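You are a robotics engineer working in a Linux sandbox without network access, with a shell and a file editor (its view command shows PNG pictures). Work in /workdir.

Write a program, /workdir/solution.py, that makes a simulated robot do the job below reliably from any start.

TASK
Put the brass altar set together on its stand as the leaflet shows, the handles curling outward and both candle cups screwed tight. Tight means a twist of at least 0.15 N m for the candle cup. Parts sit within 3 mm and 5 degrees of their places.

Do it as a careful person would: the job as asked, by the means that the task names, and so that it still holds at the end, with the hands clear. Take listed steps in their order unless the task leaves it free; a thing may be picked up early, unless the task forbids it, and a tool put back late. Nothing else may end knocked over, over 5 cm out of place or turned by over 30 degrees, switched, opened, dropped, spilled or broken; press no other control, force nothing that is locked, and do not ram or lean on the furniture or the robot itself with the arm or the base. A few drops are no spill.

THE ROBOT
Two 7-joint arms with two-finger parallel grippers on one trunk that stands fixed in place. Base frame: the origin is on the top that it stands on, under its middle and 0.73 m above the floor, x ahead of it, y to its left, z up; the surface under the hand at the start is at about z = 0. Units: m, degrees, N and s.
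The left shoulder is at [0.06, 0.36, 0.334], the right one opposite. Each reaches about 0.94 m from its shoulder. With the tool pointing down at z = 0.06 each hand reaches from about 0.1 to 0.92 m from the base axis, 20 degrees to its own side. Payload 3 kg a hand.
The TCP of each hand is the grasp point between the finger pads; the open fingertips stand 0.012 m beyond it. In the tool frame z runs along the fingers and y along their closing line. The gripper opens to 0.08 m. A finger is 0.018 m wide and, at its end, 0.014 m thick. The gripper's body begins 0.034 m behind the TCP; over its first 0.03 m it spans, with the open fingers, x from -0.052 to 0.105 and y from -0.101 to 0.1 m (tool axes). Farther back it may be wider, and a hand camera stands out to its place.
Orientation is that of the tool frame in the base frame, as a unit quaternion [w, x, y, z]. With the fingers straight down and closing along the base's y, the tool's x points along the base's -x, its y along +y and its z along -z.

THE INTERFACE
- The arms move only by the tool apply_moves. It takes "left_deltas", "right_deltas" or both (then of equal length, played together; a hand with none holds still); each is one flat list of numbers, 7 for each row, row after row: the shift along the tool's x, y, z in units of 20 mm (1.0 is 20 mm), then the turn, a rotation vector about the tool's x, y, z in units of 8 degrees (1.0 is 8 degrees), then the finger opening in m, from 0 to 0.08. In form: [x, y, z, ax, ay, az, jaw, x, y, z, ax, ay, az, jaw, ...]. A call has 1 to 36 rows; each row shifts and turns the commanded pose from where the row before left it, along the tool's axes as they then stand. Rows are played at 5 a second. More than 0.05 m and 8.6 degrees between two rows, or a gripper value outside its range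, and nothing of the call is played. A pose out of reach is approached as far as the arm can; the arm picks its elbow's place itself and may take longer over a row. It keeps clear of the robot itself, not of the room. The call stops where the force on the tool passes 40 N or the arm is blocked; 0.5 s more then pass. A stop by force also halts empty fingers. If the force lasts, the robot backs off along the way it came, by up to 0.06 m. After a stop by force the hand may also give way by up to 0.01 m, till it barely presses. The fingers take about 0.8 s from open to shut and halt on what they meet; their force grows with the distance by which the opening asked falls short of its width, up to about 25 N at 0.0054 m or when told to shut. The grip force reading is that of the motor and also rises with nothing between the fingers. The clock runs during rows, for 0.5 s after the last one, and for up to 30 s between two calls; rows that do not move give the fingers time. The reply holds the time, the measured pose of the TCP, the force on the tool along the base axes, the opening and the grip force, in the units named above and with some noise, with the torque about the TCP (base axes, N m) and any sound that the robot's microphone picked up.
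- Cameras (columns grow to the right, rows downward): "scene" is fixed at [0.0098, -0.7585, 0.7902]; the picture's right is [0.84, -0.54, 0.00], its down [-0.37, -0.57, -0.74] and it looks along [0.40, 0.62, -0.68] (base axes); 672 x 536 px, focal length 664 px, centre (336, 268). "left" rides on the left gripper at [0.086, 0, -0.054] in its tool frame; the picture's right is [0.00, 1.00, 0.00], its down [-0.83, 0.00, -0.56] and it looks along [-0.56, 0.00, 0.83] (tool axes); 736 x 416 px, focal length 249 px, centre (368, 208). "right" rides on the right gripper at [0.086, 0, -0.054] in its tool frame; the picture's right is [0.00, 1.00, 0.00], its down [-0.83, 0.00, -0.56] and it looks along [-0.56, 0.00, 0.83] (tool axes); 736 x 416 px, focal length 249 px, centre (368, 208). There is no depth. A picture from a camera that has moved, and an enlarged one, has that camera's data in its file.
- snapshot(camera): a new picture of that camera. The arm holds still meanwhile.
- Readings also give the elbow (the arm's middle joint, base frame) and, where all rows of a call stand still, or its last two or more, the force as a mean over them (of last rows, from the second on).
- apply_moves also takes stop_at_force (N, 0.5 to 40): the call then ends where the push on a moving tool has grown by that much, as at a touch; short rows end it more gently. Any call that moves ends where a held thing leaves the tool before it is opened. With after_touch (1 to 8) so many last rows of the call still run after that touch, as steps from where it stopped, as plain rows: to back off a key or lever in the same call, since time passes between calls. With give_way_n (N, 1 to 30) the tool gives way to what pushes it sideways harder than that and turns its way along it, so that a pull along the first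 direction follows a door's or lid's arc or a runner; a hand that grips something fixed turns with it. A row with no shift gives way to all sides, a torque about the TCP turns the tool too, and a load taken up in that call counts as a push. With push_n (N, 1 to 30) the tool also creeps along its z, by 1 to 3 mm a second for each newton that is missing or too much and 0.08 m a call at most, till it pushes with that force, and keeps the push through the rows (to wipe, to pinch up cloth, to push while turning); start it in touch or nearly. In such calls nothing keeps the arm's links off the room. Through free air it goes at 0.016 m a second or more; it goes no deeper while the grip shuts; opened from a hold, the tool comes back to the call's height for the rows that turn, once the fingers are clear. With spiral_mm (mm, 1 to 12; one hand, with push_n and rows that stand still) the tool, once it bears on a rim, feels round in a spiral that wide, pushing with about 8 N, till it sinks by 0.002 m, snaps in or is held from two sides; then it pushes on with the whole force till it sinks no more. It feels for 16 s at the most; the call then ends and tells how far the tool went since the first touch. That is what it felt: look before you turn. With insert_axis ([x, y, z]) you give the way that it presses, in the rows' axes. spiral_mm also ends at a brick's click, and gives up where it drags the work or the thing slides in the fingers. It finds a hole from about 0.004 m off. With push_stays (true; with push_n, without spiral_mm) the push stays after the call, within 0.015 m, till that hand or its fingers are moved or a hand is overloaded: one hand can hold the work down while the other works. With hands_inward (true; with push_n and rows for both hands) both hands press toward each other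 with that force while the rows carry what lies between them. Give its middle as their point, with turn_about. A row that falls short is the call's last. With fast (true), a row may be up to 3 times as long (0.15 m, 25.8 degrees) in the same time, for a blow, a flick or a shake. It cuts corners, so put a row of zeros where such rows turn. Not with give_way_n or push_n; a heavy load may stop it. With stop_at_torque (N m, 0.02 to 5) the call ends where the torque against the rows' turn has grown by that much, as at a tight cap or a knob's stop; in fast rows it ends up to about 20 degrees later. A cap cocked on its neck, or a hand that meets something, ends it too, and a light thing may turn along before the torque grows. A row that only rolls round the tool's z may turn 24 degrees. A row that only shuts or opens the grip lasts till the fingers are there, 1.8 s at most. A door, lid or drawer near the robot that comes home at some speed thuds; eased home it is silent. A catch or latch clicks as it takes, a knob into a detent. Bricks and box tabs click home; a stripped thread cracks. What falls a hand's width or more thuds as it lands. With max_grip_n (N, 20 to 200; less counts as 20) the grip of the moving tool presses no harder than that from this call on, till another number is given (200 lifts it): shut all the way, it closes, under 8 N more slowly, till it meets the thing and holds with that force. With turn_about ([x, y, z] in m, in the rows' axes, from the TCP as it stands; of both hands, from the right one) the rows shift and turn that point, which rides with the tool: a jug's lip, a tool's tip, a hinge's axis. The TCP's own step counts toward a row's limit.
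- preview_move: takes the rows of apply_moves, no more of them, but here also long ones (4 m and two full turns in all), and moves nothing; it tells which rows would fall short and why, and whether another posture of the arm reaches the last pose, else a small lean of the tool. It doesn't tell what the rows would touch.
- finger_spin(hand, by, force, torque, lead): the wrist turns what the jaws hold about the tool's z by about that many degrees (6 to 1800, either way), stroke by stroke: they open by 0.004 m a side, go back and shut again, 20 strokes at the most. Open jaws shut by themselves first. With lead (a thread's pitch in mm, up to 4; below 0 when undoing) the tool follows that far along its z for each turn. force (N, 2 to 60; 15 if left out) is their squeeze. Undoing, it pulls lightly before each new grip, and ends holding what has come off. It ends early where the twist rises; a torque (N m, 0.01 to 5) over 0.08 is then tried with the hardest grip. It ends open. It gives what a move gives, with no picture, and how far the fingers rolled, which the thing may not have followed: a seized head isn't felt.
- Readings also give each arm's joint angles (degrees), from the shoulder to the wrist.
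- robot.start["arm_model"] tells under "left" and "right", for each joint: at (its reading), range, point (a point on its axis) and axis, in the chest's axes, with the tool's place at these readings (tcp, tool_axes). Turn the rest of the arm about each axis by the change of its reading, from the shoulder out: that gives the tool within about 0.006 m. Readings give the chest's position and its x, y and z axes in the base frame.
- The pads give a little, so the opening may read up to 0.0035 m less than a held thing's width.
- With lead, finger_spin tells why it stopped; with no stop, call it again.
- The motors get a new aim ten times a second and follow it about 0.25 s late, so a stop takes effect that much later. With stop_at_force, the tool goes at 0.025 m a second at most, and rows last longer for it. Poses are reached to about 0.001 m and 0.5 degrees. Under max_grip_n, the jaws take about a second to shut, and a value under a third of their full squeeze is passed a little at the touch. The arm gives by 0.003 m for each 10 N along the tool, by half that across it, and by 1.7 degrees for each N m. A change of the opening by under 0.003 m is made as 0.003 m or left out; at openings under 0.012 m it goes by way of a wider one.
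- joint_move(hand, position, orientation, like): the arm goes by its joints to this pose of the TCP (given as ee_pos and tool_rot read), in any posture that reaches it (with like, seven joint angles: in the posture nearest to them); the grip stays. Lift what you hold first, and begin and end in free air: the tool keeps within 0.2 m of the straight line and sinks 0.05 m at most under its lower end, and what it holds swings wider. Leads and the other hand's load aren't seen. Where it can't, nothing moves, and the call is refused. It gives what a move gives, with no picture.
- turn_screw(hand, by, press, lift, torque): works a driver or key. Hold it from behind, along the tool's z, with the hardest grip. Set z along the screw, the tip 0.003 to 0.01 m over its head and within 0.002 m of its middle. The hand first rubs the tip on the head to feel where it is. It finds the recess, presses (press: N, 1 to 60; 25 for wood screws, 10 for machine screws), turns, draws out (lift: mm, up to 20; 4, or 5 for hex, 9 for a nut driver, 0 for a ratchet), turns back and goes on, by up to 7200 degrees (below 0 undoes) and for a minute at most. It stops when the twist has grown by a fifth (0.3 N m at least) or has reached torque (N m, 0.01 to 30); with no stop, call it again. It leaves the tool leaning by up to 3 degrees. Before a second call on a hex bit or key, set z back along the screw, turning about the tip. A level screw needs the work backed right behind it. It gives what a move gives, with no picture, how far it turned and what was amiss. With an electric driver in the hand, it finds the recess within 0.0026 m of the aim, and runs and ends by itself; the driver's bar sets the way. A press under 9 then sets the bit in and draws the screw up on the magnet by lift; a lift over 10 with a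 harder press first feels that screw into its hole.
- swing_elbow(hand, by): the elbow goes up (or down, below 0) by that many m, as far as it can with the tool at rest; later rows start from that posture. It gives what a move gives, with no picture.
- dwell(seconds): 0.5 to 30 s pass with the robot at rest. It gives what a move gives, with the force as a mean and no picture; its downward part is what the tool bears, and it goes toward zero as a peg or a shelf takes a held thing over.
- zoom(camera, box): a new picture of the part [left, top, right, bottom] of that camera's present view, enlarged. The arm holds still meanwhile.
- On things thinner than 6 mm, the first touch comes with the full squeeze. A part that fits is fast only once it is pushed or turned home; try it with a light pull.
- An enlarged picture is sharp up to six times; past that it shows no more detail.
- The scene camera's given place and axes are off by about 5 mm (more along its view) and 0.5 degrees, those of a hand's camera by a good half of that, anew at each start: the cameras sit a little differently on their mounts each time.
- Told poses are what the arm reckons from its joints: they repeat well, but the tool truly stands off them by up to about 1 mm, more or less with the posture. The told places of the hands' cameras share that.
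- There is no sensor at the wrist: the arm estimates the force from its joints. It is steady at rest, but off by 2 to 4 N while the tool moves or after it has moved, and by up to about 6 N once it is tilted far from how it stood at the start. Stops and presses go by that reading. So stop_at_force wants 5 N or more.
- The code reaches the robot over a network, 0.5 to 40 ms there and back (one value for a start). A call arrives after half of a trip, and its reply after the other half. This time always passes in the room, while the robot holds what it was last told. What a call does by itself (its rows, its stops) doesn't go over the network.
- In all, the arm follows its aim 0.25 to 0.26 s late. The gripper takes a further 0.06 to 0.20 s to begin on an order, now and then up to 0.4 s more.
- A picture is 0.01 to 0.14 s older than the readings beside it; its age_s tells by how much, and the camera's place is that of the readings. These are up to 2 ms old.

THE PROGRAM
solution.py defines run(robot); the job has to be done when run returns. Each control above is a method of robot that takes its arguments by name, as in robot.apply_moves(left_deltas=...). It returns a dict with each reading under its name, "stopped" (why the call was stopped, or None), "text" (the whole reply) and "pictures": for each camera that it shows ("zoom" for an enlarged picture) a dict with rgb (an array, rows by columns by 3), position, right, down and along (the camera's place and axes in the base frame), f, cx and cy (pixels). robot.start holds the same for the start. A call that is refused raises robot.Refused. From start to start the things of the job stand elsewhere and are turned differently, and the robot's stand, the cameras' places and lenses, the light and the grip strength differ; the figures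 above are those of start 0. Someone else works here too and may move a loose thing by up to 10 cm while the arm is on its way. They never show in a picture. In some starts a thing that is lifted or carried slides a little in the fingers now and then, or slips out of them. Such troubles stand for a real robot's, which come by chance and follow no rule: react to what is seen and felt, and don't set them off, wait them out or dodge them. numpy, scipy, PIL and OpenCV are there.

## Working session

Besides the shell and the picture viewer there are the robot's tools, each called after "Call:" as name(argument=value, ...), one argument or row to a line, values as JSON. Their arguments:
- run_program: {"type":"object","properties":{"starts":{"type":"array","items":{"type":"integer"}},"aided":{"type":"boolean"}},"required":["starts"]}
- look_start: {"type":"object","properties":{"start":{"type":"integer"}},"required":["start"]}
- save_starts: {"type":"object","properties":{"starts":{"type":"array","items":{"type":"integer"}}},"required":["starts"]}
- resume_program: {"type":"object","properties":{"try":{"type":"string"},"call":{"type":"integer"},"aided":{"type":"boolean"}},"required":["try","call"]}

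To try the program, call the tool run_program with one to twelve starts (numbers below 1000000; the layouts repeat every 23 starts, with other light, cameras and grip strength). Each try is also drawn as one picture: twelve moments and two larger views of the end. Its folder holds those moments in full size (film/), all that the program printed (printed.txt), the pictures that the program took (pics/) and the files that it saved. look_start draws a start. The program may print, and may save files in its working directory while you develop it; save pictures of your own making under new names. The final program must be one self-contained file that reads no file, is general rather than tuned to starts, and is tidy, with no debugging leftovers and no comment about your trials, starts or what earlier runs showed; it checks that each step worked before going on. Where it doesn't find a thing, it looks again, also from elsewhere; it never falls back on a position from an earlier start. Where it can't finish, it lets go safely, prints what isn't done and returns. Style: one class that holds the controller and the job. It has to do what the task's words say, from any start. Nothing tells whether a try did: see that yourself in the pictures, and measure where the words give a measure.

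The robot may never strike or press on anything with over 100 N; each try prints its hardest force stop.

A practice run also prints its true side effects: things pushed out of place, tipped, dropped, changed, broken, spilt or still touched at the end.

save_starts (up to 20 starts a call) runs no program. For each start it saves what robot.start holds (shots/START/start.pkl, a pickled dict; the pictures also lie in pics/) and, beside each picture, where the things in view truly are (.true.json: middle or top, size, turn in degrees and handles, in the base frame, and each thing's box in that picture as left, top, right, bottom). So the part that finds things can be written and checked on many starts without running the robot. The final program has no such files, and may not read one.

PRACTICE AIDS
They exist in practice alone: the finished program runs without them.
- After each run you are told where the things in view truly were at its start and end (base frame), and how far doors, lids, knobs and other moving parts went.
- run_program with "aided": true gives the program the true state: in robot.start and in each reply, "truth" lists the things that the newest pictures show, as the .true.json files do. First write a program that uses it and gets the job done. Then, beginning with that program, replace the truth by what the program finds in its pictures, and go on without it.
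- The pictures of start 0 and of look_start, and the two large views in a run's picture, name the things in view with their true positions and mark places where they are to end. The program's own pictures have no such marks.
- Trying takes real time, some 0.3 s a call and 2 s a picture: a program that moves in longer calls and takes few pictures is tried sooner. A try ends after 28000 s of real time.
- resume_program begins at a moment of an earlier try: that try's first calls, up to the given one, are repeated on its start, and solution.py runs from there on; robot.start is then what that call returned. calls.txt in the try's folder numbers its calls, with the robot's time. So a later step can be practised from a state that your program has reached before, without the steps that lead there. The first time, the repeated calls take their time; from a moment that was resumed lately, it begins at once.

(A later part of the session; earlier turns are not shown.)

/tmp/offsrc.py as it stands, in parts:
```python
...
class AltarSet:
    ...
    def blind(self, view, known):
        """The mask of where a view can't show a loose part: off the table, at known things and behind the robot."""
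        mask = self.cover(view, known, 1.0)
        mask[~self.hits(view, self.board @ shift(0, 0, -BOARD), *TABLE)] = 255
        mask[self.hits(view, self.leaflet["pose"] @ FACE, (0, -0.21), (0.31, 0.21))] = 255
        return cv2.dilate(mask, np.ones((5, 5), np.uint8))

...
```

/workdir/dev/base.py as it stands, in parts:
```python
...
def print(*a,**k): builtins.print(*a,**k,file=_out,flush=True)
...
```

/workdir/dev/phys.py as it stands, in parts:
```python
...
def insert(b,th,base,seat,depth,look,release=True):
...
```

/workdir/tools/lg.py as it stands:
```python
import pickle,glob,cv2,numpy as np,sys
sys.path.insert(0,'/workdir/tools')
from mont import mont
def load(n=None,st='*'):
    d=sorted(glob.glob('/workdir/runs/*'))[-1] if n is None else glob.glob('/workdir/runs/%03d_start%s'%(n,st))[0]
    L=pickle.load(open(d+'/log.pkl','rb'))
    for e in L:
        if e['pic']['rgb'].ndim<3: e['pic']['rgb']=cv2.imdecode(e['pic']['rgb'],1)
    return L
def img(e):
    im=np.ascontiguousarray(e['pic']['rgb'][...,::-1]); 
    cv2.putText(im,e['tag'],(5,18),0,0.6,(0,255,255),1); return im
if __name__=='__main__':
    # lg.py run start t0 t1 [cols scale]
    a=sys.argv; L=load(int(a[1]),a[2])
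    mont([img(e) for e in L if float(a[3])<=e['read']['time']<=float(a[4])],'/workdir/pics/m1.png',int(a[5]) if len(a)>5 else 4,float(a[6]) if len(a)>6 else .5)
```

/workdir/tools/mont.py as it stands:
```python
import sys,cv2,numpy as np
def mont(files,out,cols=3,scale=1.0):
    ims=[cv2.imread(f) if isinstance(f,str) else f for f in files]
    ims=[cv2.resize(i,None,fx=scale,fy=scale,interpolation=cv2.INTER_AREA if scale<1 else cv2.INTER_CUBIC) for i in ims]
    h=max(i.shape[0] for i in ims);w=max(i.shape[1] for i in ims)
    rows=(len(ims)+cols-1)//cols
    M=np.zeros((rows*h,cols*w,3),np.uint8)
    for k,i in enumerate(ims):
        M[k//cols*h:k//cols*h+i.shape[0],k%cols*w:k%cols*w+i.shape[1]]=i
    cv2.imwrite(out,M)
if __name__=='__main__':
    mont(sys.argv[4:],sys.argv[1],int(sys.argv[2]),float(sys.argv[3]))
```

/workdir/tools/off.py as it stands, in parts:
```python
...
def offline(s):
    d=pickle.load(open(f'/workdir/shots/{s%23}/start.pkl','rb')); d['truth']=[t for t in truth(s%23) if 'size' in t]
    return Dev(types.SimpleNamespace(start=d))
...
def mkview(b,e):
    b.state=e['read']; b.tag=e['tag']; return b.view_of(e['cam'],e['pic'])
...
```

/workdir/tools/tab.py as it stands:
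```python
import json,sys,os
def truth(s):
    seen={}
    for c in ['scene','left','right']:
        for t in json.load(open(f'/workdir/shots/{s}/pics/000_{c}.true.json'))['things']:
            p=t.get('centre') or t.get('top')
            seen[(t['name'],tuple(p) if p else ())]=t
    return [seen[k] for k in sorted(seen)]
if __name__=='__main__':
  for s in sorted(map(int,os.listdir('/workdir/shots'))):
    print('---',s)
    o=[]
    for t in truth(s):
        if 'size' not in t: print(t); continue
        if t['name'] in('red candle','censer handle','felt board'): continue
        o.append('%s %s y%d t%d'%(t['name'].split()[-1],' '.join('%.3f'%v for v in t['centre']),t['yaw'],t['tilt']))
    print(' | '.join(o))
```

```bash
cd /workdir && cut -c1-200 runs/023_start2/out.txt
```

```text
[42 32] calibrated right 5 0.88 [ 0.335 -0.006  0.013] [-1.833  0.249  1.626]
[88 66] calibrated left 5 0.93 [ 0.335 -0.004  0.012] [-0.075  0.584 -1.935]
[101 78] spot [ 0.45  -0.166  0.045] candle 0.67 0.68 5 candle1 527/1003/0.67
[101 78] spot [0.45  0.155 0.046] candle 0.66 0.62 5 candle1 423/760/0.66
[101 81] spot [0.481 0.411 0.034] censer 0.74 0.92 5 censer1 10929/16822/0.74 censer0 10730/16139/0.62 censer1 10315/16581/0.68
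[101 85] spot [ 0.406 -0.404  0.023] pan 0.64 0.91 5 pan2 4666/5426/0.64 pan178 4359/4659/0.66 pan18 4086/4766/0.61
[101 88] spot [0.25  0.286 0.023] pan 0.60 0.91 5 pan2 4011/6104/0.60 pan177 3491/5100/0.60 pan22 3174/5066/0.41
[101 93] spot [ 0.323 -0.41   0.024] lid 0.54 0.89 5 pan9 3375/4568/0.45 pan173 3345/3670/0.31 lid5 3301/5214/0.54
[101 98] spot [0.297 0.393 0.029] stem 0.66 0.80 5 cup9 1790/2595/0.46 cup174 1726/2061/0.38 stem1 1692/2916/0.66
[101 103] spot [ 0.483 -0.233  0.032] stem 0.75 0.86 5 stem0 2176/3706/0.75 cup5 1906/2755/0.43 stem177 1804/2007/0.39
[101 109] spot [0.39  0.415 0.023] cup 0.50 0.82 5 cup88 1577/2002/0.45 cup90 1561/1987/0.50 cup93 1448/1747/0.40
[101 114] spot [ 0.388 -0.257  0.023] cup 0.55 0.85 5 cup90 1655/2052/0.55 cup85 1558/2036/0.49 cup93 1490/1772/0.40
[101 119] spot [ 0.45  -0.08   0.041] handle 0.69 0.79 5 handle1 699/1070/0.69 handle1 602/1064/0.68
[101 124] spot [0.45  0.07  0.042] handle 0.56 0.68 5 handle1 415/628/0.56 handle1 326/628/0.55 handle1 298/626/0.56
[101 129] spot [0.524 0.475 0.016] lid 0.00 0.90 5 lid115 4016/4400/0.00 lid115 3979/4435/0.00 lid115 3739/4126/0.00
[141 154] inspect lid [0.49  0.441 0.03 ] 3 handle 0.33 0.04 [0.495 0.425 0.039] lean 90.6 handle91 0/-23/0.33 handle93 0/-224/0.02 handle95 0/-123/0.03
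[141 154] ======= censer 0
[153 164] inspect censer [0.47  0.396 0.064] 3 censer 0.90 0.92 [0.47  0.395 0.012] lean 0.2 censer0 8172/11060/0.90 censer0 8093/10913/0.83 censer0 7682/10114/0.64
[153 168] plan censer False 1 0.2 0.2
[160 170] approach censer left 10 open 0.06899999999999999 cost 0.0
[161 171] measure censer 0.94 475 [ 0.426 -0.251 -0.053] 0.1
[167 175] at grip None [-0.366  0.08  -0.942]
[170 181] lifted left [0.47  0.396 0.165] F [0.1, 1.1, -6.3] w 0.0513 q [ -6  -2   2 147  -4  44 -15] 
[170 181] in hand censer 0.74 392 [-0.014  0.614  0.056] [ 0.028 -0.279 -0.026] w 0.0513
[170 181] carry 0.2
[177 190] in hand censer 0.84 236 [-0.351 -0.024 -0.01 ] [-0.019  0.222 -0.069] w 0.0513
[177 190] measure stand 0.94 455 [-0.016  0.332  0.06 ] 0.1
[181 194] pressed [ 0.84  -0.536 -0.095] left [ 0.337 -0.005  0.122] F [-0.3, 2.3, -1.2] w 0.0513 q [ 52  10   0 140   9  38  29] stopped in row 4 (left hand): the force on the tool changed by as much
[185 197] measure censer 0.99 475 [-0.788  0.295  0.072] 0.3
[185 197] seat censer [ 0.346 -0.157 -0.024] lean 0.1
[185 197] ======= handle 1
[195 207] inspect handle [0.45  0.078 0.05 ] 3 handle 0.75 0.80 [0.451 0.071 0.014] lean 1.2 handle1 332/461/0.75 handle1 265/461/0.75
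[195 208] plan handle False 1 0.4 0.4
[200 210] approach handle left 0 open 0.024 cost 0.3
[201 211] measure handle 0.99 87 [-0.454  0.149 -0.034] 0.2
[206 215] at grip None [ 0.055 -0.117 -0.344]
[209 219] lifted left [0.45  0.07  0.122] F [0.5, -0.7, -1.5] w 0.0061 q [ 33  11   3 140  -1  29 -52] 
[209 220] in hand handle 1.00 106 [-0.266  0.008 -0.291] [-0.007 -2.373  0.003] w 0.0061
[209 220] carry 0.1
[211 222] in hand handle 1.00 40 [0.134 0.151 0.19 ] [ 0.065 -0.602  0.044] w 0.0061
[211 223] measure censer 0.83 184 [-0.153 -0.561  0.08 ] 0.0
[215 230] pressed [ 0.109 -0.566 -0.272] left [0.336 0.04  0.143] F [-2.2, 0.2, 1.8] w 0.0061 q [ 49   0   0 150  -4  31 -38] stopped in row 5 (left hand): the force on the tool changed by as much as 
[218 233] measure handle 0.00 0 [0. 0. 0.] 0.0
[229 240] measure handle 0.84 113 [-0.343  1.451  0.193] 0.6
[229 240] seat handle [-0.221  0.907 -0.079] lean 0.3
[229 240] ======= handle -1
[241 251] inspect handle [ 0.45  -0.089  0.049] 3 handle 0.61 0.82 [ 0.45  -0.079  0.014] lean 0.1 handle0 363/502/0.61 handle0 283/505/0.61
[241 253] plan handle False 1 0.3 0.3
[245 254] approach handle left 15 open 0.024 cost 0.0
[246 256] measure handle 0.99 130 [ 0.454 -0.651  0.091] 0.4
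[252 260] at grip None [-0.149 -0.042 -0.259]
[255 264] lifted left [ 0.45  -0.079  0.123] F [-1.3, 1.3, 0.0] w 0.0061 q [ 51  29   0 109 -11  54 -32] 
[255 265] in hand handle 0.97 160 [0.048 0.21  0.435] [-0.051  0.134 -0.073] w 0.0061
[255 265] carry 0.1
[258 270] in hand handle 0.95 58 [-0.003  0.108  0.054] [0.015 0.074 0.042] w 0.0061
[258 270] measure censer 0.86 205 [0.005 0.91  0.104] 0.1
[262 278] pressed [ 0.35  -0.634  0.2  ] left [ 0.335 -0.051  0.144] F [0.5, 1.2, 2.1] w 0.0061 q [ 57  14   1 129 -10  50 -25] stopped in row 5 (left hand): the force on the tool changed by as much a
[265 283] measure handle 1.00 24 [-0.039 -0.007  0.001] 0.1
[275 292] measure handle 0.89 288 [ 0.231 -0.468 -0.07 ] 1.0
[275 292] seat handle [ 0.48 -1.06  0.13] lean 0.8
[275 292] ======= lid 0
[296 309] inspect lid [ 0.322 -0.412  0.039] 3 lid 0.86 0.89 [ 0.323 -0.409  0.013] lean 1.4 pan175 2148/2057/0.53 pan13 2147/2420/0.43 lid1 2021/2628/0.86
[296 312] plan lid False 1 0.8 0.8
[304 317] approach lid right 45 open 0.037 cost 0.0
[305 318] measure lid 0.96 231 [ 0.296  0.556 -0.074] 0.0
[311 323] at grip None [ 0.423  0.251 -0.169]
[314 328] lifted right [ 0.326 -0.41   0.116] F [0.1, 2.1, -0.6] w 0.0 q [-11   7  -1 148   2  70   1] stopped in row 6 (right hand): the held thing left the tool; the commanded pose is now the
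[314 328] LOST lid
[340 353] spot [ 0.322 -0.41   0.025] lid 0.49 0.88 5 lid4 3584/4819/0.49 lid122 3208/3894/0.30 lid120 3183/3885/0.30
[355 367] inspect lid [ 0.321 -0.41   0.041] 3 lid 0.87 0.89 [ 0.323 -0.409  0.013] lean 0.7 pan177 2146/2055/0.50 pan10 2143/2378/0.39 lid1 2010/2621/0.87
[355 370] plan lid False 1 0.8 0.8
[363 376] approach lid right 45 open 0.037 cost 0.0
[364 377] measure lid 0.00 231 [-0.  0. -0.] 0.0
[377 389] inspect lid [ 0.323 -0.409  0.04 ] 3 lid 0.14 0.70 [ 0.324 -0.357  0.019] lean 34.8 lid113 935/912/0.12 lid115 908/912/0.13 lid116 890/752/0.11
[406 417] spot [ 0.326 -0.353  0.024] lid 0.52 0.88 5 lid1 3631/4764/0.52 lid120 3265/3832/0.30 lid122 3258/3812/0.28
[420 429] inspect lid [ 0.325 -0.354  0.04 ] 3 lid 0.83 0.89 [ 0.326 -0.352  0.013] lean 1.8 pan176 2265/2154/0.56 pan17 2187/2520/0.51 lid2 2056/2630/0.83
[420 433] plan lid False 1 0.7 0.7
[437 444] approach lid left -30 open 0.037 cost 0.0
[439 446] measure lid 0.86 262 [ 1.018  0.971 -1.116] 0.0
[444 451] at grip None [ 0.306  0.19  -0.267]
[448 455] lifted left [ 0.329 -0.351  0.116] F [1.7, 0.1, -1.1] w 0.018 q [  56   60   12   59   20   69 -111] 
[448 456] in hand lid 0.78 234 [0.746 0.222 1.424] [-0.011  0.298  0.001] w 0.018
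[448 456] carry 0.3
[454 466] in hand lid 0.59 138 [-0.15  -0.043  0.176] [-0.005 -0.067  0.005] w 0.018
[454 466] measure censer 0.89 226 [-0.714 -0.545  0.163] 0.0
[458 473] pressed [ 0.473 -0.193  0.184] left [ 0.338 -0.005  0.169] F [1.8, 0.9, 1.1] w 0.018 q [  43   13    4  125   15   68 -157] stopped in row 4 (left hand): the force on the tool changed by as 
[461 477] measure lid 0.67 132 [ 0.09  -0.024 -0.339] 0.2
[461 477] seat lid [ 0.501  0.047 -0.148] lean 0.2
[461 477] ======= stem 1
[473 488] inspect stem [0.297 0.391 0.045] 3 stem 0.61 0.83 [0.297 0.39  0.012] lean 0.3 cup14 910/976/0.40 cup166 884/762/0.40 stem0 873/1159/0.61
[473 490] plan stem False 1 1.1 1.1
[488 500] approach stem right 30 open 0.041999999999999996 cost 0.4
[489 502] measure stem 1.00 159 [ 0.615 -0.726  0.142] 0.1
[495 506] at grip None [ 0.873  0.228 -0.69 ]
[498 511] lifted right [0.3   0.389 0.139] F [-1.6, 2.6, 0.2] w 0.0206 q [57 68 20 44 12 75 77] 
[498 511] in hand stem 0.94 128 [-0.332  0.165 -0.817] [-0.192 -0.499 -0.11 ] w 0.0206
[498 511] carry 0.4
[502 517] in hand stem 0.91 76 [ 0.148 -0.076  0.251] [0.23  0.772 0.128] w 0.0203
[502 517] measure stand 1.00 116 [ 0.071 -1.462  0.152] 0.0
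[510 531] pressed [0.661 0.763 0.025] right [0.337 0.117 0.13 ] F [-0.3, 2.0, 3.6] w 0.02 q [ 52  29   2 108  19  68  29] stopped in row 21 (right hand): the force on the tool changed by as much as wa
[513 534] measure stem 0.00 0 [0. 0. 0.] 0.0
[524 544] measure stem 0.86 355 [-1.329 -1.079  0.569] 0.5
[524 544] seat stem [-0.304 -0.188  0.585] lean 0.1
[524 544] ======= stem -1
[534 554] inspect stem [ 0.483 -0.232  0.045] 3 stem 0.74 0.89 [ 0.483 -0.233  0.013] lean 0.2 stem0 1255/1648/0.74 cup3 1090/1235/0.44 cup172 1039/929/0.52
[534 557] plan stem False 1 0.6 0.6
[551 567] approach stem left 0 open 0.041999999999999996 cost 0.0
[552 569] measure stem 0.69 216 [ 0.293  1.046 -0.311] 0.2
[558 574] at grip None [-0.292  0.049 -0.469]
[560 577] lifted left [ 0.483 -0.231  0.12 ] F [0.3, -0.3, -2.2] w 0.0 q [  53   46    2   82   -2   53 -140] stopped in row 5 (left hand): the held thing left the tool; the commanded pose is now the 
[560 577] LOST stem
[592 606] spot [ 0.483 -0.234  0.029] stem 0.68 0.80 3 stem0 1374/1983/0.68 stem177 1106/1195/0.43
[616 627] inspect stem [ 0.482 -0.232  0.045] 3 stem 0.69 0.83 [ 0.483 -0.233  0.012] lean 0.2 cup3 1086/1258/0.44 cup173 1075/961/0.49 stem0 1014/1394/0.69
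[616 630] plan stem False 1 0.4 0.4
[622 633] approach stem left 0 open 0.041999999999999996 cost 0.0
[623 635] measure stem 0.73 217 [-0.007 -0.053 -0.041] 0.0
[629 639] at grip None [-0.486 -0.271  0.364]
[632 644] lifted left [ 0.482 -0.232  0.138] F [1.3, 0.8, -3.7] w 0.0209 q [  54   44    0   81    0   54 -140] 
[632 644] in hand stem 0.92 193 [-0.11  -0.032 -0.097] [ 0.083 -0.129 -0.003] w 0.0209
[632 644] carry 0.7
[636 650] in hand stem 0.80 167 [-0.012 -0.027  0.036] [ 0.061 -0.08   0.005] w 0.0209
[636 650] measure stand 0.93 207 [ 0.698  1.252 -0.031] 0.0
[643 662] pressed [ 0.003 -0.81   0.089] left [ 0.335 -0.127  0.13 ] F [-2.3, -0.2, 1.9] w 0.0209 q [  60   20    0  126    0   35 -164] stopped in row 21 (left hand): the force on the tool changed by
[646 665] measure stem 0.69 110 [-0.13   0.352  0.337] 0.2
[646 665] seat stem [-0.317 -0.672  0.428] lean 0.2
[646 665] ======= pan 1
[657 676] inspect pan [0.25  0.285 0.019] 3 pan 0.96 0.95 [0.249 0.285 0.013] lean 0.6 pan1 3095/3410/0.96 pan179 2991/2752/0.96 pan2 2897/3411/0.96
[657 679] plan pan False 1 2.1 2.1
[663 683] approach pan left 45 open 0.074 cost 1.2
[664 685] measure pan 1.00 244 [ 0.298 -0.093 -0.402] 0.1
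[670 689] at grip None [-0.207  0.145 -0.16 ]
[674 696] lifted left [0.253 0.284 0.088] F [0.8, 0.8, -2.1] w 0.0554 q [ 19   4   0 160   3  61   2] 
[674 696] in hand pan 0.99 202 [-0.646  0.55  -0.045] [-0.07   0.455 -0.003] w 0.0554
[674 696] carry 0.2
[678 703] in hand pan 1.00 185 [-0.074  0.012  0.037] [-0.024  0.019  0.037] w 0.0554
[678 703] measure stand 0.00 0 [0. 0. 0.] 0.0
[678 703] measure stem 0.00 0 [0. 0. 0.] 0.0
[683 711] pressed [ 0.205  0.151 -0.628] left [0.338 0.119 0.146] F [1.8, -0.1, 1.6] w 0.0554 q [ 24   5   2 145  40  65  27] stopped in row 8 (left hand): the force on the tool changed by as much as 
[685 715] measure pan 1.00 186 [-0.162 -0.226  0.286] 0.2
[685 715] seat pan [ 0.01  -0.105 -0.335] lean 0.2
[685 715] ======= pan -1
[701 730] inspect pan [ 0.407 -0.403  0.018] 3 pan 0.93 0.96 [ 0.407 -0.402  0.013] lean 0.3 pan0 3141/3364/0.93 pan180 2722/2747/0.93 pan0 2718/3363/0.93
[701 733] plan pan False 1 0.7 0.7
[707 737] approach pan right 20 open 0.074 cost 0.3
[708 738] measure pan 0.95 243 [-0.298  0.328 -0.492] 0.1
[714 743] at grip None [ 0.156 -0.024  0.447]
[717 749] lifted right [ 0.407 -0.402  0.09 ] F [-1.6, 1.2, 0.0] w 0.0551 q [ -6   6  -1 152  -3  42  -3] 
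[717 750] in hand pan 0.92 189 [-0.407  0.234 -0.197] [-0.021  0.043  0.008] w 0.0551
[717 750] carry 0.1
[721 757] in hand pan 0.98 141 [-0.029  0.051  0.006] [-0.03   0.242 -0.015] w 0.0551
[721 757] measure stand 0.97 135 [-0.076 -1.012  0.053] 0.0
[726 765] pressed [0.836 0.431 0.348] right [ 0.336 -0.127  0.147] F [-0.6, 1.1, 2.0] w 0.0548 q [ 38  -2   2 149  -2  52  -2] stopped in row 8 (right hand): the force on the tool changed by as much a
[729 768] measure pan 1.00 180 [-0.819 -0.145 -0.019] 0.1
[729 768] seat pan [0.019 0.243 0.33 ] lean 0.1
[729 768] ======= cup 1
[743 782] inspect cup [0.387 0.411 0.026] 3 cup 0.93 0.93 [0.368 0.413 0.024] lean 89.3 cup89 1043/1148/0.93 cup89 1011/1150/0.93 cup96 933/1007/0.40
[743 785] plan cup False 1 1.0 1.0
[749 789] approach cup left -50 open 0.0465 cost 0.2
[750 791] measure cup 0.93 163 [-0.758 -0.339  0.09 ] 0.2
[756 796] at grip None [ 0.306  0.164 -0.235]
[760 803] lifted left [0.396 0.417 0.088] F [1.0, 1.2, -2.5] w 0.0273 q [-12  16   0 139   5  65  -8] 
[760 804] in hand cup 0.90 110 [-0.492  0.388 -1.047] [-0.025  1.138  0.02 ] w 0.0273
[760 804] carry 0.4
[767 815] in hand cup 0.90 87 [ 0.102  0.103 -0.036] [ 0.021 -0.186 -0.032] w 0.0273
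[767 815] measure stand 0.00 0 [0. 0. 0.] 0.0
[767 815] measure pan 0.88 112 [-0.333  0.825 -0.107] 0.0
[771 823] pressed [-0.403  0.261  1.302] left [0.337 0.116 0.178] F [-0.9, 0.3, 2.0] w 0.0273 q [  36   15    2  125    6   90 -175] stopped in row 4 (left hand): the force on the tool changed by as m
[774 827] measure cup 0.71 120 [ 0.187  0.26  -0.741] 0.1
[774 827] seat cup [-0.169  0.585  0.56 ] lean 0.1
[788 839] approach cup right 0 open 0.0465 cost 0.0
[789 840] measure cup 0.82 73 [ 0.013 -2.079  0.416] 0.0
[795 845] at grip None [-0.455  0.088 -0.442]
[877 1039] spun  fingers rolled: 1094.0 strokes: 9 stopped: the twist at the wrist rose to the torque asked for right [0.335 0.116 0.177] F [0.9, 3.0, -0.1] w 0.0438 q [ 40  14  20 127  -7  41   4] th
[886 1049] measure cup 0.77 186 [-0.095 -0.937  0.331] 0.6
[886 1049] ======= cup -1
[900 1065] inspect cup [ 0.39  -0.254  0.026] 3 cup 0.93 0.93 [ 0.401 -0.24   0.027] lean 91.4 cup91 1117/1223/0.93 cup91 1039/1216/0.91 cup92 994/995/0.46
[900 1068] plan cup False 1 3.1 3.1
[911 1078] approach cup right -75 open 0.0465 cost 1.7
[912 1080] measure cup 0.91 156 [ 0.648 -0.532 -0.412] 0.2
[918 1086] at grip None [-0.154 -0.326  0.161]
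[921 1092] lifted right [ 0.381 -0.258  0.09 ] F [0.6, 0.6, -0.1] w 0.0267 q [ -36   11   31  157 -110   -7 -117] 
[921 1093] in hand cup 0.86 99 [-0.137 -0.356 -0.222] [ 0.014 -0.732 -0.029] w 0.0267
[921 1093] carry 0.8
[929 1106] in hand cup 0.67 92 [-0.081 -0.033  0.109] [ 0.002 -0.163  0.005] w 0.0267
[929 1106] measure stand 0.86 29 [-0.333 -0.473 -0.078] 0.0
[929 1106] measure pan 0.76 143 [-0.762  0.281  0.307] 0.0
[933 1112] pressed [ 1.279 -1.485  1.164] right [ 0.338 -0.13   0.177] F [-0.8, -0.8, 2.4] w 0.0267 q [  12   18    3  134   43   94 -159] stopped in row 4 (right hand): the force on the tool changed 
[936 1116] measure cup 0.79 122 [0.018 0.204 0.14 ] 0.1
[936 1116] seat cup [ 1.267 -1.21   1.313] lean 0.2
[952 1124] approach cup left 0 open 0.0465 cost 0.0
[954 1126] measure cup 1.00 66 [ 0.652  1.015 -0.129] 0.0
[959 1129] at grip None [-0.195  0.523 -0.627]
[1022 1220] spun  fingers rolled: 1000.0 strokes: 7 left [ 0.335 -0.127  0.177] F [1.4, -0.9, 1.1] w 0.0426 q [  13   21   48  124  -23   44 -174] 
[1046 1252] spun  fingers rolled: 91.0 strokes: 3 stopped: the twist at the wrist rose to the torque asked for left [ 0.334 -0.127  0.177] F [-0.3, 0.9, 1.1] w 0.0429 q [ 28  17  33 124 -15  42 -69] t
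[1054 1257] measure cup 0.88 170 [ 0.846  0.131 -0.534] 0.3
[1054 1257] ======= candle 1
[1065 1265] inspect candle [0.45  0.155 0.05 ] 3 candle 0.57 0.78 [0.45  0.156 0.035] lean 0.1 candle0 486/466/0.57
[1065 1268] plan candle False 1 0.2 0.2
[1080 1276] approach candle right 0 open 0.034 cost 0.0
[1081 1277] measure candle 0.26 92 [ 1.065 -0.973 -0.   ] 0.0
[1093 1285] inspect candle [0.45  0.156 0.073] 3 candle 0.72 0.79 [0.45  0.154 0.013] lean 0.2 candle0 452/602/0.72
[1093 1288] plan candle False 1 0.3 0.3
[1099 1291] approach candle right 15 open 0.034 cost 0.0
[1100 1292] measure candle 1.00 64 [0.071 0.413 0.098] 0.0
[1106 1296] at grip None [ 0.092 -0.295 -0.093]
[1109 1299] lifted right [0.451 0.155 0.13 ] F [0.4, 2.5, -0.2] w 0.0159 q [52 39  2 90 -3 66 -5] 
[1109 1300] in hand candle 0.97 148 [ 0.136 -0.036  0.072] [ 0.028 -0.016  0.015] w 0.0159
[1109 1300] carry 0.1
[1111 1302] in hand candle 0.96 128 [ 0.023 -0.024 -0.009] [-0.014  0.62   0.001] w 0.0159
[1111 1302] measure cup 0.00 0 [0. 0. 0.] 0.0
[1111 1302] measure pan 0.88 74 [ 1.735 -1.302  0.098] 0.0
[1116 1307] pressed [-0.233  0.056  0.981] right [0.337 0.117 0.222] F [-1.9, 1.7, 3.3] w 0.0159 q [ 60  16   0 113   0  66   0] stopped in row 6 (right hand): the force on the tool changed by as much
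[1119 1310] measure candle 1.00 60 [0.046 0.019 0.093] 0.1
[1130 1318] measure candle 0.96 290 [-0.258 -0.501 -0.214] 0.5
[1130 1318] seat candle [-0.2   -0.385  0.763] lean 0.1
[1130 1318] ======= candle -1
[1141 1326] inspect candle [ 0.45  -0.165  0.049] 3 candle 0.72 0.82 [ 0.449 -0.166  0.013] lean 0.3 candle0 523/681/0.72
[1141 1329] plan candle False 1 0.3 0.3
[1146 1331] approach candle right 15 open 0.034 cost 0.0
[1148 1332] measure candle 1.00 63 [0.037 0.305 0.064] 0.0
[1153 1335] at grip None [-0.298  0.068  0.307]
[1156 1339] lifted right [ 0.45  -0.165  0.131] F [-0.9, 2.8, 0.3] w 0.0159 q [ 26   9   1 139  -1  47  -3] 
[1156 1339] in hand candle 0.89 146 [0.024 0.127 0.04 ] [-0.514 -0.606 -0.134] w 0.0159
[1156 1339] carry 0.1
[1160 1342] in hand candle 0.93 125 [-0.088 -0.058 -0.207] [-0.019  0.624 -0.005] w 0.0159
[1160 1342] measure cup 0.00 0 [0. 0. 0.] 0.0
[1160 1342] measure pan 0.93 75 [-1.172  0.06  -0.003] 0.0
[1164 1347] pressed [-0.091  0.635  1.337] right [ 0.335 -0.127  0.221] F [-2.9, 1.7, 1.6] w 0.0159 q [ 38 -15   2 150   0  59  -4] stopped in row 6 (right hand): the force on the tool changed by as m
[1167 1350] measure candle 1.00 59 [ 0.057 -0.115 -0.009] 0.1
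[1177 1357] measure candle 0.96 154 [ 0.054 -0.473 -0.687] 0.5
[1177 1357] seat candle [0.074 0.253 0.648] lean 0.1
```

View /workdir/runs/023_start2/film.png

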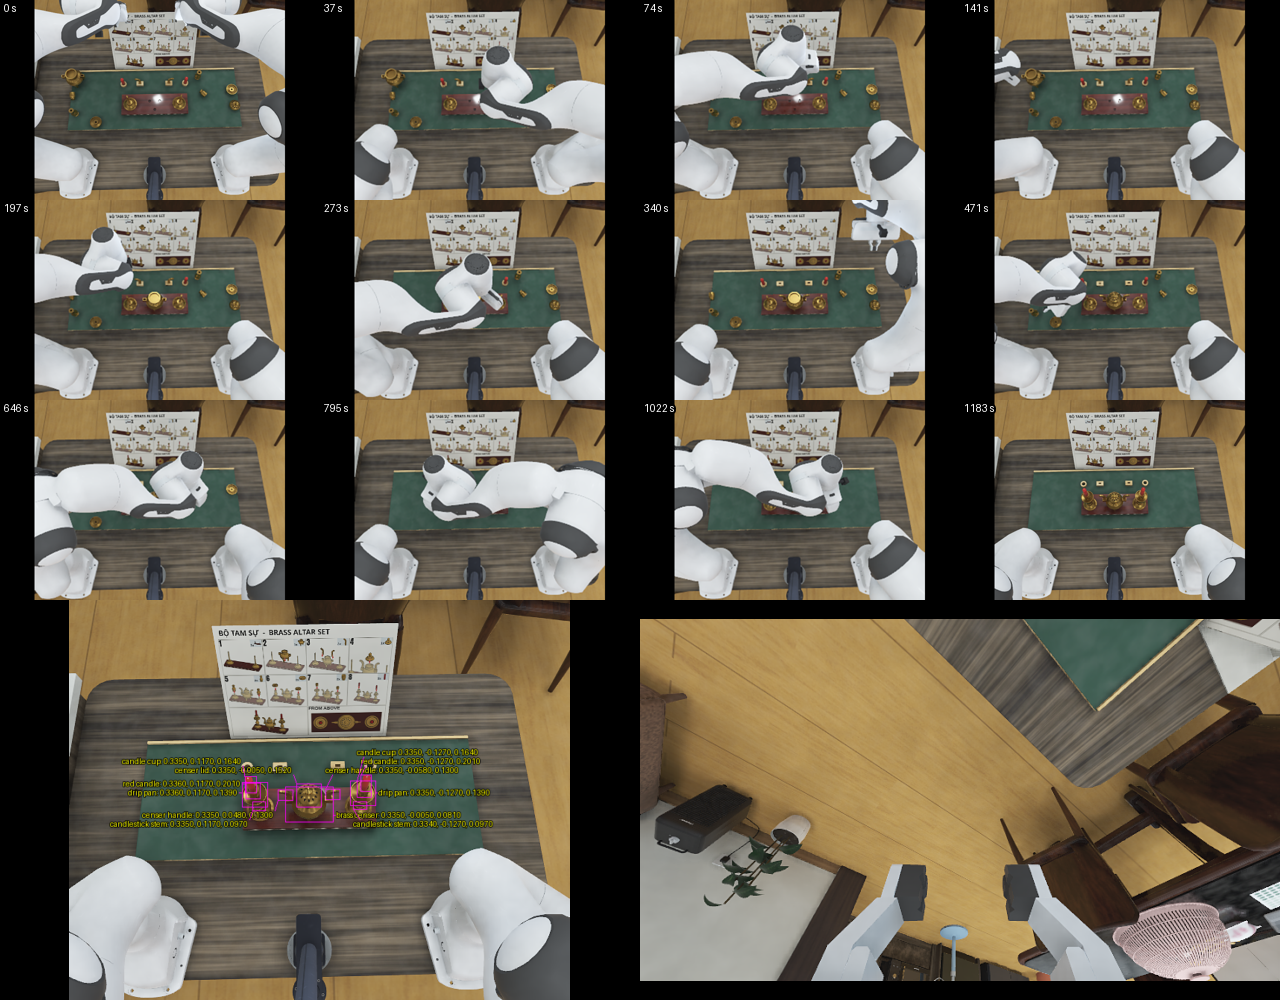

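```bash
cd /workdir && cut -c1-170 runs/023_start4/out.txt | sed -n '15,200p' | grep -v "^\[.*\] spot .*candle"
```

```text
[162 158] inspect cup [0.38  0.254 0.026] 3 cup 0.73 0.92 [0.373 0.237 0.027] lean 90.0 cup90 1109/1189/0.73 cup90 1064/1190/0.71 cup96 985/1021/0.34
[162 158] ======= censer 0
[174 170] inspect censer [0.476 0.351 0.064] 3 censer 0.92 0.94 [0.476 0.35  0.012] lean 0.5 censer0 8579/11582/0.92 censer0 8514/11455/0.85 censer1 8146/10898/0.67
[174 171] gone candle [0.45  0.155 0.05 ] 0.4970145276797715
[174 171] gone handle [0.45  0.077 0.049] 0.47353974366799384
[207 196] spot [0.451 0.069 0.044] handle 0.67 0.61 5 handle1 274/427/0.67 handle3 223/429/0.64
[218 206] inspect censer [0.476 0.351 0.064] 3 censer 0.89 0.94 [0.476 0.351 0.012] lean 0.2 censer0 8416/11748/0.87 censer0 8406/11746/0.89 censer0 7905/10633/0.60
[218 209] plan censer False 1 0.1 0.1
[224 212] approach censer left 0 open 0.06899999999999999 cost 0.1
[225 213] measure censer 0.94 465 [ 0.498  0.107 -0.022] 0.2
[230 216] at grip None [0.154 0.619 0.25 ]
[234 221] lifted left [0.476 0.351 0.165] F [0.1, -0.6, -5.1] w 0.0531 q [ -1  -5   3 153   1  31   2] 
[234 222] in hand censer 0.65 372 [ 0.271  0.246 -0.044] [-0.031  0.106  0.135] w 0.0531
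[234 222] carry 0.4
[242 230] in hand censer 0.81 244 [0.121 0.085 0.045] [ 0.008 -0.186  0.115] w 0.0531
[242 230] measure stand 0.90 481 [-0.2   -0.018 -0.107] 0.0
[246 235] pressed [-0.112  0.241  0.27 ] left [ 0.334 -0.005  0.122] F [-0.6, 0.4, -1.7] w 0.0531 q [  43    8   10  146   -4   26 -155] stopped in row 4 (left hand): the
[248 238] measure censer 0.94 417 [ 0.272  0.011 -0.647] 0.6
[248 238] seat censer [ 0.587 -0.012 -0.374] lean 0.2
[248 238] ======= handle 1
[262 249] inspect handle [0.45  0.077 0.049] 3 handle 0.79 0.84 [0.451 0.07  0.014] lean 1.1 handle1 323/488/0.79
[262 250] gone candle [ 0.451 -0.165  0.05 ] 0.4652243874289772
[305 287] inspect handle [0.45  0.078 0.049] 3 handle 0.76 0.84 [0.451 0.07  0.014] lean 1.4 handle1 344/484/0.76
[305 288] plan handle False 1 0.3 0.3
[308 290] approach handle left 0 open 0.024 cost 0.3
[309 291] measure handle 0.90 82 [-0.348 -0.285  0.031] 0.1
[315 295] at grip None [ 0.573  0.008 -0.368]
[318 300] lifted left [0.45  0.068 0.122] F [0.3, 0.9, -0.2] w 0.0061 q [ 34  11   2 140   0  28 -52] 
[318 301] in hand handle 0.99 150 [0.308 0.043 0.541] [-0.119 -2.706 -0.023] w 0.0061
[318 301] carry 0.1
[320 304] in hand handle 1.00 39 [0.048 0.03  0.048] [ 0.02  -0.191  0.027] w 0.0061
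[320 304] measure censer 0.85 182 [ 0.253 -0.367  0.246] 0.0
[323 310] pressed [ 0.114 -0.371 12.71 ] left [0.336 0.039 0.157] F [-0.2, -0.8, 1.0] w 0.0061 q [ 50  -2   0 150  -3  33 -38] stopped in row 3 (left hand): the force on 
[341 363] spiral [-4.286  1.629 -1.59 ]  left [0.331 0.041 0.142] F [1.9, 0.7, 8.5] w 0.0061 q [ 49   0   1 152  -3  30 -36] 
[344 371] measure handle 0.00 0 [0. 0. 0.] 0.0
[354 380] measure handle 0.93 227 [ 0.256 -1.855  2.729] 3.5
[354 380] seat handle [-4.001 -0.414  1.137] lean 3.0
[363 390] inspect handle [0.331 0.05  0.128] 3 handle 0.14 0.54 [0.351 0.019 0.037] lean 2.4 handle2 28/11/0.14 handle3 25/7/0.19 handle3 20/9/0.03
[396 418] gone candle [ 0.45  -0.165  0.074] 0.21899260846179433
[431 449] gone candle [ 0.45  -0.165  0.074] 0.23147030208562563
[519 528] gone candle [ 0.45  -0.165  0.05 ] 0.4015132314810332
[533 541] inspect candle [ 0.48  -0.158  0.038] 3 candle 0.67 0.72 [ 0.45  -0.165  0.012] lean 0.5 candle0 310/489/0.67
[580 584] inspect handle [ 0.45  -0.088  0.05 ] 3 handle 0.72 0.85 [ 0.452 -0.08   0.014] lean 1.8 handle2 402/539/0.72 handle2 334/539/0.72 handle2 313/539/0.72
[580 586] plan handle False 1 0.4 0.4
[585 589] approach handle right 15 open 0.024 cost 0.1
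[586 590] measure handle 0.99 126 [-0.378  0.061 -0.027] 0.4
[592 594] at grip None [-0.3    0.543 -0.548]
[594 600] lifted right [ 0.451 -0.079  0.123] F [-1.0, -0.5, -2.4] w 0.0061 q [ 29  10   7 145  33  20  95] 
[594 600] in hand handle 0.92 169 [0.009 0.556 0.207] [ 0.093 -0.156 -0.142] w 0.0061
[594 600] carry 0.4
[601 614] in hand handle 0.96 57 [-0.     0.107  0.027] [ 0.106  0.047 -0.035] w 0.0061
[601 614] measure censer 0.61 206 [-1.522  1.821  0.208] 0.0
[605 626] pressed [-0.11   0.822 11.371] right [0.334 0.043 0.155] F [-0.4, -1.0, -0.1] w 0.0061 q [ 56  12   1 130 -10  51 -25] stopped in row 4 (right hand): the force 
[611 645] spiral [ 3.29   0.622 -2.329] 
stopped in row 3 (right hand): it sank and bears again, or is held from two sides; the commanded pose is now the measured one right [0.338 0.043 0.141] F [1.0, -1.1, 1.7]
[614 652] measure handle 0.65 23 [-0.527  0.003 -0.014] 0.5
[623 665] measure handle 0.93 403 [-2.413 -3.224  2.703] 0.5
[623 665] seat handle [ 1.503 -1.889  0.378] lean 0.7
[623 665] ======= handle -1
[650 692] spot [0.426 0.049 0.018] handle 0.44 0.77 4 handle95 579/768/0.44 handle85 516/691/0.49 handle87 468/621/0.36
[665 707] inspect handle [0.433 0.053 0.015] 3 handle 0.57 0.91 [0.42  0.013 0.019] lean 90.2 handle90 690/846/0.56 handle90 595/841/0.57 handle89 518/521/0.28
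[677 719] inspect handle [0.431 0.047 0.018] 3 handle 0.69 0.95 [0.42  0.012 0.019] lean 89.8 handle91 793/916/0.66 handle90 712/937/0.69 handle88 613/494/0.31
```

```bash
cd /workdir && cut -c1-170 runs/023_start9/out.txt | awk '/======= stem 1/{f=1} f'; grep -c LOST runs/023_start9/out.txt
```

```text
[330 340] ======= stem 1
[345 354] inspect stem [0.33  0.216 0.046] 3 stem 0.67 0.89 [0.33  0.216 0.013] lean 0.2 stem0 1290/1670/0.67 cup3 1142/1285/0.45 cup175 1085/967/0.45
[345 357] plan stem False 1 0.4 0.4
[350 360] approach stem right 0 open 0.041999999999999996 cost 0.0
[351 362] measure stem 0.73 213 [-0.027  0.108 -0.019] 0.0
[357 366] at grip None [-0.737 -0.307 -0.189]
[360 371] lifted right [0.33  0.216 0.139] F [1.9, 1.4, -2.2] w 0.0201 q [ 61  29   5 108  -4  43  37] 
[360 372] in hand stem 0.82 202 [-0.289  0.032 -0.25 ] [-0.001 -0.111  0.003] w 0.0201
[360 372] carry 0.5
[362 376] in hand stem 0.82 160 [-0.032 -0.024  0.055] [0.031 0.022 0.002] w 0.0201
[362 376] measure stand 0.96 138 [0.728 0.302 0.197] 0.1
[370 388] pressed [ 1.046 -0.004  0.779] right [0.336 0.118 0.131] F [-0.7, 0.3, -2.3] w 0.0194 q [ 59  18   1 127  -2  34  16] stopped in row 21 (right hand): the force 
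[372 392] measure stem 0.70 109 [-0.238 -0.214 -0.274] 0.3
[372 392] seat stem [ 1.255 -0.365  0.505] lean 0.4
[372 392] ======= stem -1
[384 404] inspect stem [ 0.356 -0.299  0.045] 3 stem 0.51 0.88 [ 0.358 -0.297  0.013] lean 0.5 stem1 1226/1551/0.51 cup3 1070/1187/0.45 cup171 1009/898/0.48
[384 406] plan stem False 1 0.7 0.7
[392 411] approach stem right 30 open 0.041999999999999996 cost 0.1
[393 412] measure stem 0.95 166 [-0.64   0.016  0.109] 0.1
[398 417] at grip None [-0.313 -0.649 -0.163]
[401 422] lifted right [ 0.359 -0.297  0.138] F [1.5, 0.6, -2.7] w 0.0205 q [ 14  -2  -1 152  -1  60  -2] 
[401 422] in hand stem 0.90 126 [ 0.006 -0.186  0.038] [-0.143 -0.999 -0.087] w 0.0205
[401 422] carry 0.2
[404 426] in hand stem 0.93 72 [ 0.014 -0.044 -0.086] [-0.11   1.217 -0.061] w 0.0205
[404 426] measure stand 1.00 116 [ 0.295 -0.447  0.023] 0.0
[408 433] pressed [-0.338 -0.008 68.154] right [ 0.337 -0.127  0.198] F [1.5, 0.6, -2.0] w 0.0205 q [ 31  -6   1 146  20  66  27] stopped in row 8 (right hand): the force
[431 491] spiral [ 1.662 -1.108  0.254]  right [ 0.339 -0.129  0.13 ] F [2.4, 1.8, 7.1] w 0.0205 q [ 30   4   2 147  23  56  23] 
[435 497] measure stem 0.00 0 [0. 0. 0.] 0.0
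[446 507] measure stem 0.72 358 [ 0.721 -1.21  -0.362] 0.4
[446 507] seat stem [ 2.095 -2.301 -0.097] lean 0.1
[455 516] inspect stem [ 0.336 -0.128  0.097] 3 stem 0.24 0.85 [ 0.346 -0.128  0.036] lean 5.1 stem175 200/136/0.24 stem5 160/176/0.24
[483 541] spot [ 0.33  -0.095  0.057] stem 0.39 0.83 2 stem176 306/284/0.40 stem5 220/325/0.39
[496 553] inspect stem [ 0.343 -0.129  0.068] 3 stem 0.31 0.81 [ 0.333 -0.125  0.101] lean 168.7 stem169 278/160/0.31 stem13 226/176/0.11
0
```

```bash
cd /workdir && python3 tools/lg.py 23 4 318 365 3 .6
```

```text
(no output)
```

View /workdir/pics/m1.png

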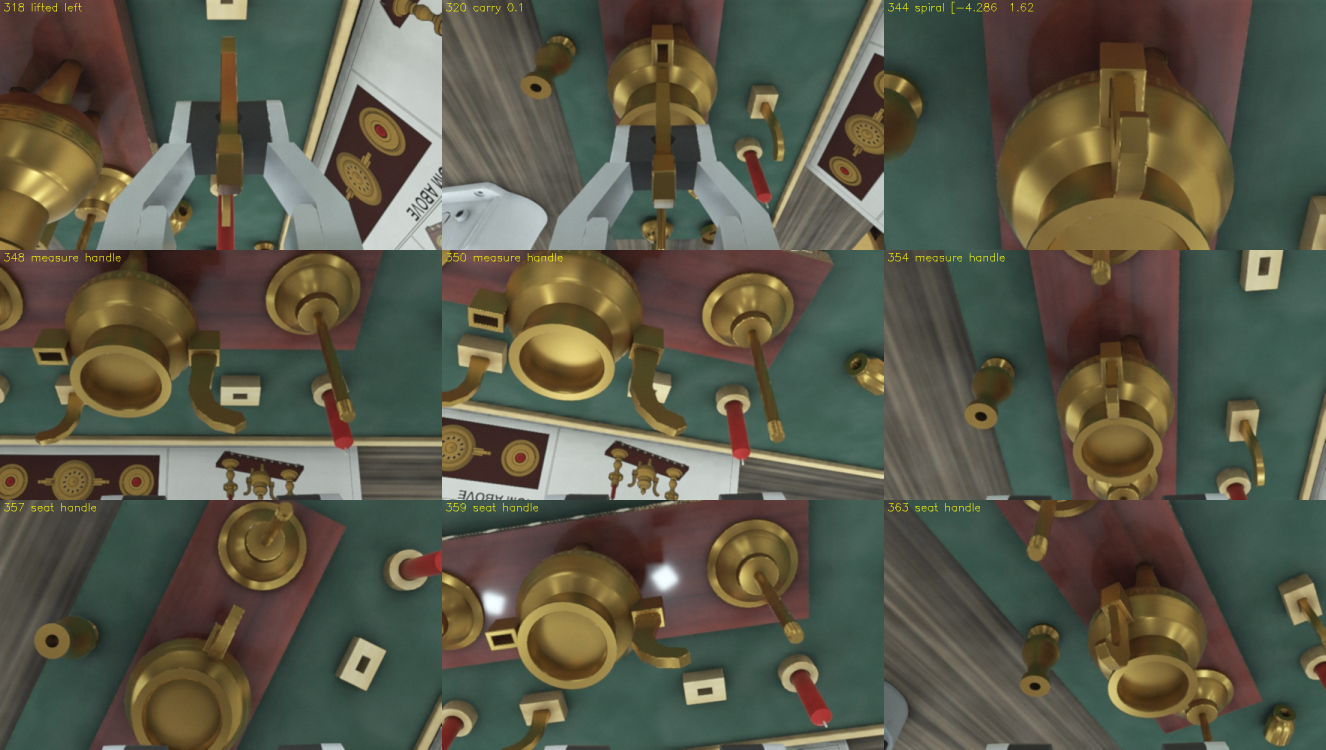

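```bash
cd /workdir && python3 - <<'E'
import sys; sys.path.insert(0,'tools')
from lg import *
L=load(23,4)
for e in L:
    if e['read']['time']>330 and e['truth']:
        h=[(t['centre'],t.get('yaw'),t.get('tilt')) for t in e['truth'] if 'handle' in t['name'] or 'brass censer' in t['name']]
        s=str(h)
        if s!=globals().get('last'): print('%.0f'%e['read']['time'],h)
        last=s
E
grep -n "" runs/023_start4/calls.txt | awk -F'[ \t]+' 'NR>200 && NR<215' | cut -c1-150
```

```text
344 [([0.335, -0.006, 0.081], -90.0, 0), ([0.335, 0.047, 0.13], 89.0, 0), ([0.45, -0.087, 0.049], -90.0, 0)]
594 [([0.335, -0.006, 0.081], -90.0, 0), ([0.335, 0.047, 0.13], 89.0, 0), ([0.451, -0.086, 0.109], -90.0, 0)]
601 [([0.335, -0.004, 0.081], -88.0, 1), ([0.33, 0.05, 0.13], 91.0, 6), ([0.336, 0.047, 0.168], 90.0, 0)]
614 [([0.335, -0.006, 0.081], -90.0, 0), ([0.336, 0.047, 0.13], 90.0, 1), ([0.427, 0.045, 0.025], -6.0, 90)]
615 [([0.335, -0.006, 0.081], -90.0, 0), ([0.336, 0.047, 0.13], 90.0, 0), ([0.427, 0.045, 0.025], -6.0, 90)]
618 [([0.335, -0.006, 0.081], -90.0, 0), ([0.335, 0.047, 0.13], 90.0, 0), ([0.427, 0.045, 0.025], -6.0, 90)]
201:201 294.6 s joint_move
202:202 296.5 s joint_move
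203:203 297.5 s joint_move
204:204 297.5 s zoom
205:205 299.1 s joint_move
206:206 300.6 s joint_move
207:207 300.7 s zoom
208:208 303.1 s joint_move
209:209 305.3 s joint_move
210:210 305.4 s zoom
211:211 306.3 s snapshot
212:212 307.3 s apply_moves
213:213 308.4 s joint_move
214:214 309.4 s apply_moves
```

```bash
cd /workdir
grep -n "censer\|spot" runs/022_start21/out.txt | cut -c1-190; cat > /tmp/t21.py <<'E'
exec(open('/workdir/tools/off.py').read())
L=load(22,21)
print([(i,'%.0f'%e['read']['time']) for i,e in enumerate(L)])
E
python3 /tmp/t21.py
```

```text
3:[112 95] spot [0.45  0.304 0.045] candle 0.78 0.67 5 candle0 590/1029/0.78
4:[112 95] spot [ 0.45  -0.015  0.044] candle 0.72 0.69 5 candle1 719/1166/0.72
5:[112 98] spot [0.643 0.525 0.029] censer 0.28 0.86 3 censer113 5079/6781/0.22 censer114 5044/6815/0.28 censer111 5028/6821/0.17
6:[112 101] spot [0.249 0.44  0.022] pan 0.62 0.94 5 pan2 4727/6512/0.62 pan178 4180/5470/0.61 pan20 3943/5506/0.38
7:[112 103] spot [ 0.326 -0.151  0.022] lid 0.61 0.91 5 pan169 3526/4312/0.40 pan5 3460/4755/0.36 lid3 3397/5546/0.61
8:[112 106] spot [ 0.461 -0.296  0.017] pan 0.78 0.87 5 pan36 2115/3313/0.78 pan36 1905/3325/0.78 pan144 1876/2544/0.71
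9:[112 109] spot [ 0.483 -0.216  0.03 ] stem 0.75 0.87 5 stem0 2337/3423/0.75 stem176 1963/1954/0.39 cup6 1957/2505/0.49
10:[112 112] spot [0.294 0.354 0.031] stem 0.74 0.89 5 stem1 2610/4044/0.74 stem179 2184/2351/0.42 cup5 2050/2891/0.50
11:[112 115] spot [0.456 0.602 0.018] cup 0.86 0.85 5 cup180 1212/1663/0.86 cup2 1087/1851/0.56 cup92 966/1473/0.46
12:[112 117] spot [ 0.392 -0.148  0.024] cup 0.45 0.87 5 cup92 1709/2110/0.45 cup88 1632/2117/0.45 stem91 1538/1864/0.18
13:[112 119] spot [0.699 0.493 0.01 ] censer 0.02 0.92 3 censer109 3895/5058/0.00 censer109 3893/5086/0.01 censer107 3887/5117/0.02
14:[112 122] spot [0.451 0.07  0.041] handle 0.70 0.78 5 handle1 812/1190/0.70 handle1 682/1191/0.70 handle1 613/1190/0.70
15:[112 124] spot [0.451 0.219 0.042] handle 0.71 0.74 5 handle1 504/849/0.71 handle1 393/846/0.70
16:[152 147] inspect censer [0.633 0.512 0.042] 3 stem 0.18 0.93 [0.625 0.556 0.032] lean 95.7 stem96 1154/1213/0.18 stem103 1153/1105/0.16 stem89 1080/1099/0.15
17:[167 159] inspect censer [0.664 0.519 0.055] 3 censer 0.79 0.96 [0.581 0.508 0.057] lean 108.8 censer109 4936/7039/0.78 censer109 4926/7039/0.79 censer109 4684/6133/0.59
26:[320 288] inspect censer [0.628 0.518 0.041] 3 censer 0.10 0.83 [0.677 0.56  0.028] lean 77.3 censer77 4848/7168/0.08 censer77 4795/7297/0.10 censer86 4723/6726/0.08
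27:[320 288] leaflet [0.642 0.143 0.   ] missing ['censer']
[(0, '11'), (1, '13'), (2, '20'), (3, '23'), (4, '28'), (5, '28'), (6, '35'), (7, '35'), (8, '42'), (9, '42'), (10, '46'), (11, '46'), (12, '51'), (13, '51'), (14, '58'), (15, '60'), (16, '63'), (17, '71'), (18, '82'), (19, '82'), (20, '88'), (21, '88'), (22, '95'), (23, '95'), (24, '98'), (25, '98'), (26, '101'), (27, '101'), (28, '104'), (29, '106'), (30, '109'), (31, '112'), (32, '144'), (33, '147'), (34, '152'), (35, '158'), (36, '162'), (37, '167'), (38, '173'), (39, '179'), (40, '190'), (41, '203'), (42, '207'), (43, '212'), (44, '218'), (45, '226'), (46, '231'), (47, '236'), (48, '243'), (49, '248'), (50, '253'), (51, '258'), (52, '266'), (53, '273'), (54, '278'), (55, '282'), (56, '294'), (57, '297'), (58, '302'), (59, '313'), (60, '316'), (61, '320')]
```

```bash
cd /workdir && cat > /tmp/t21.py <<'E'
exec(open('/workdir/tools/off.py').read())
L=load(22,21)
b=offline(21)
S=pickle.load(open(glob.glob('/workdir/runs/022_*')[0]+'/snaps.pkl','rb'))
vars(b).update(pickle.loads(S[-1][1]))
ims=[]
for i in (32,33,34,35,36,37,59,60,61):
    v=mkview(b,L[i]); v['blind']=b.blind(v,b.things)
    im=np.ascontiguousarray(v['rgb'][...,::-1]).clip(0,255).astype(np.uint8); im[v['blind']>0]//=2
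    ims.append(im)
mont(ims,'/workdir/pics/m1.png',3,.6)
E
python3 /tmp/t21.py
```

```text
(no output)
```

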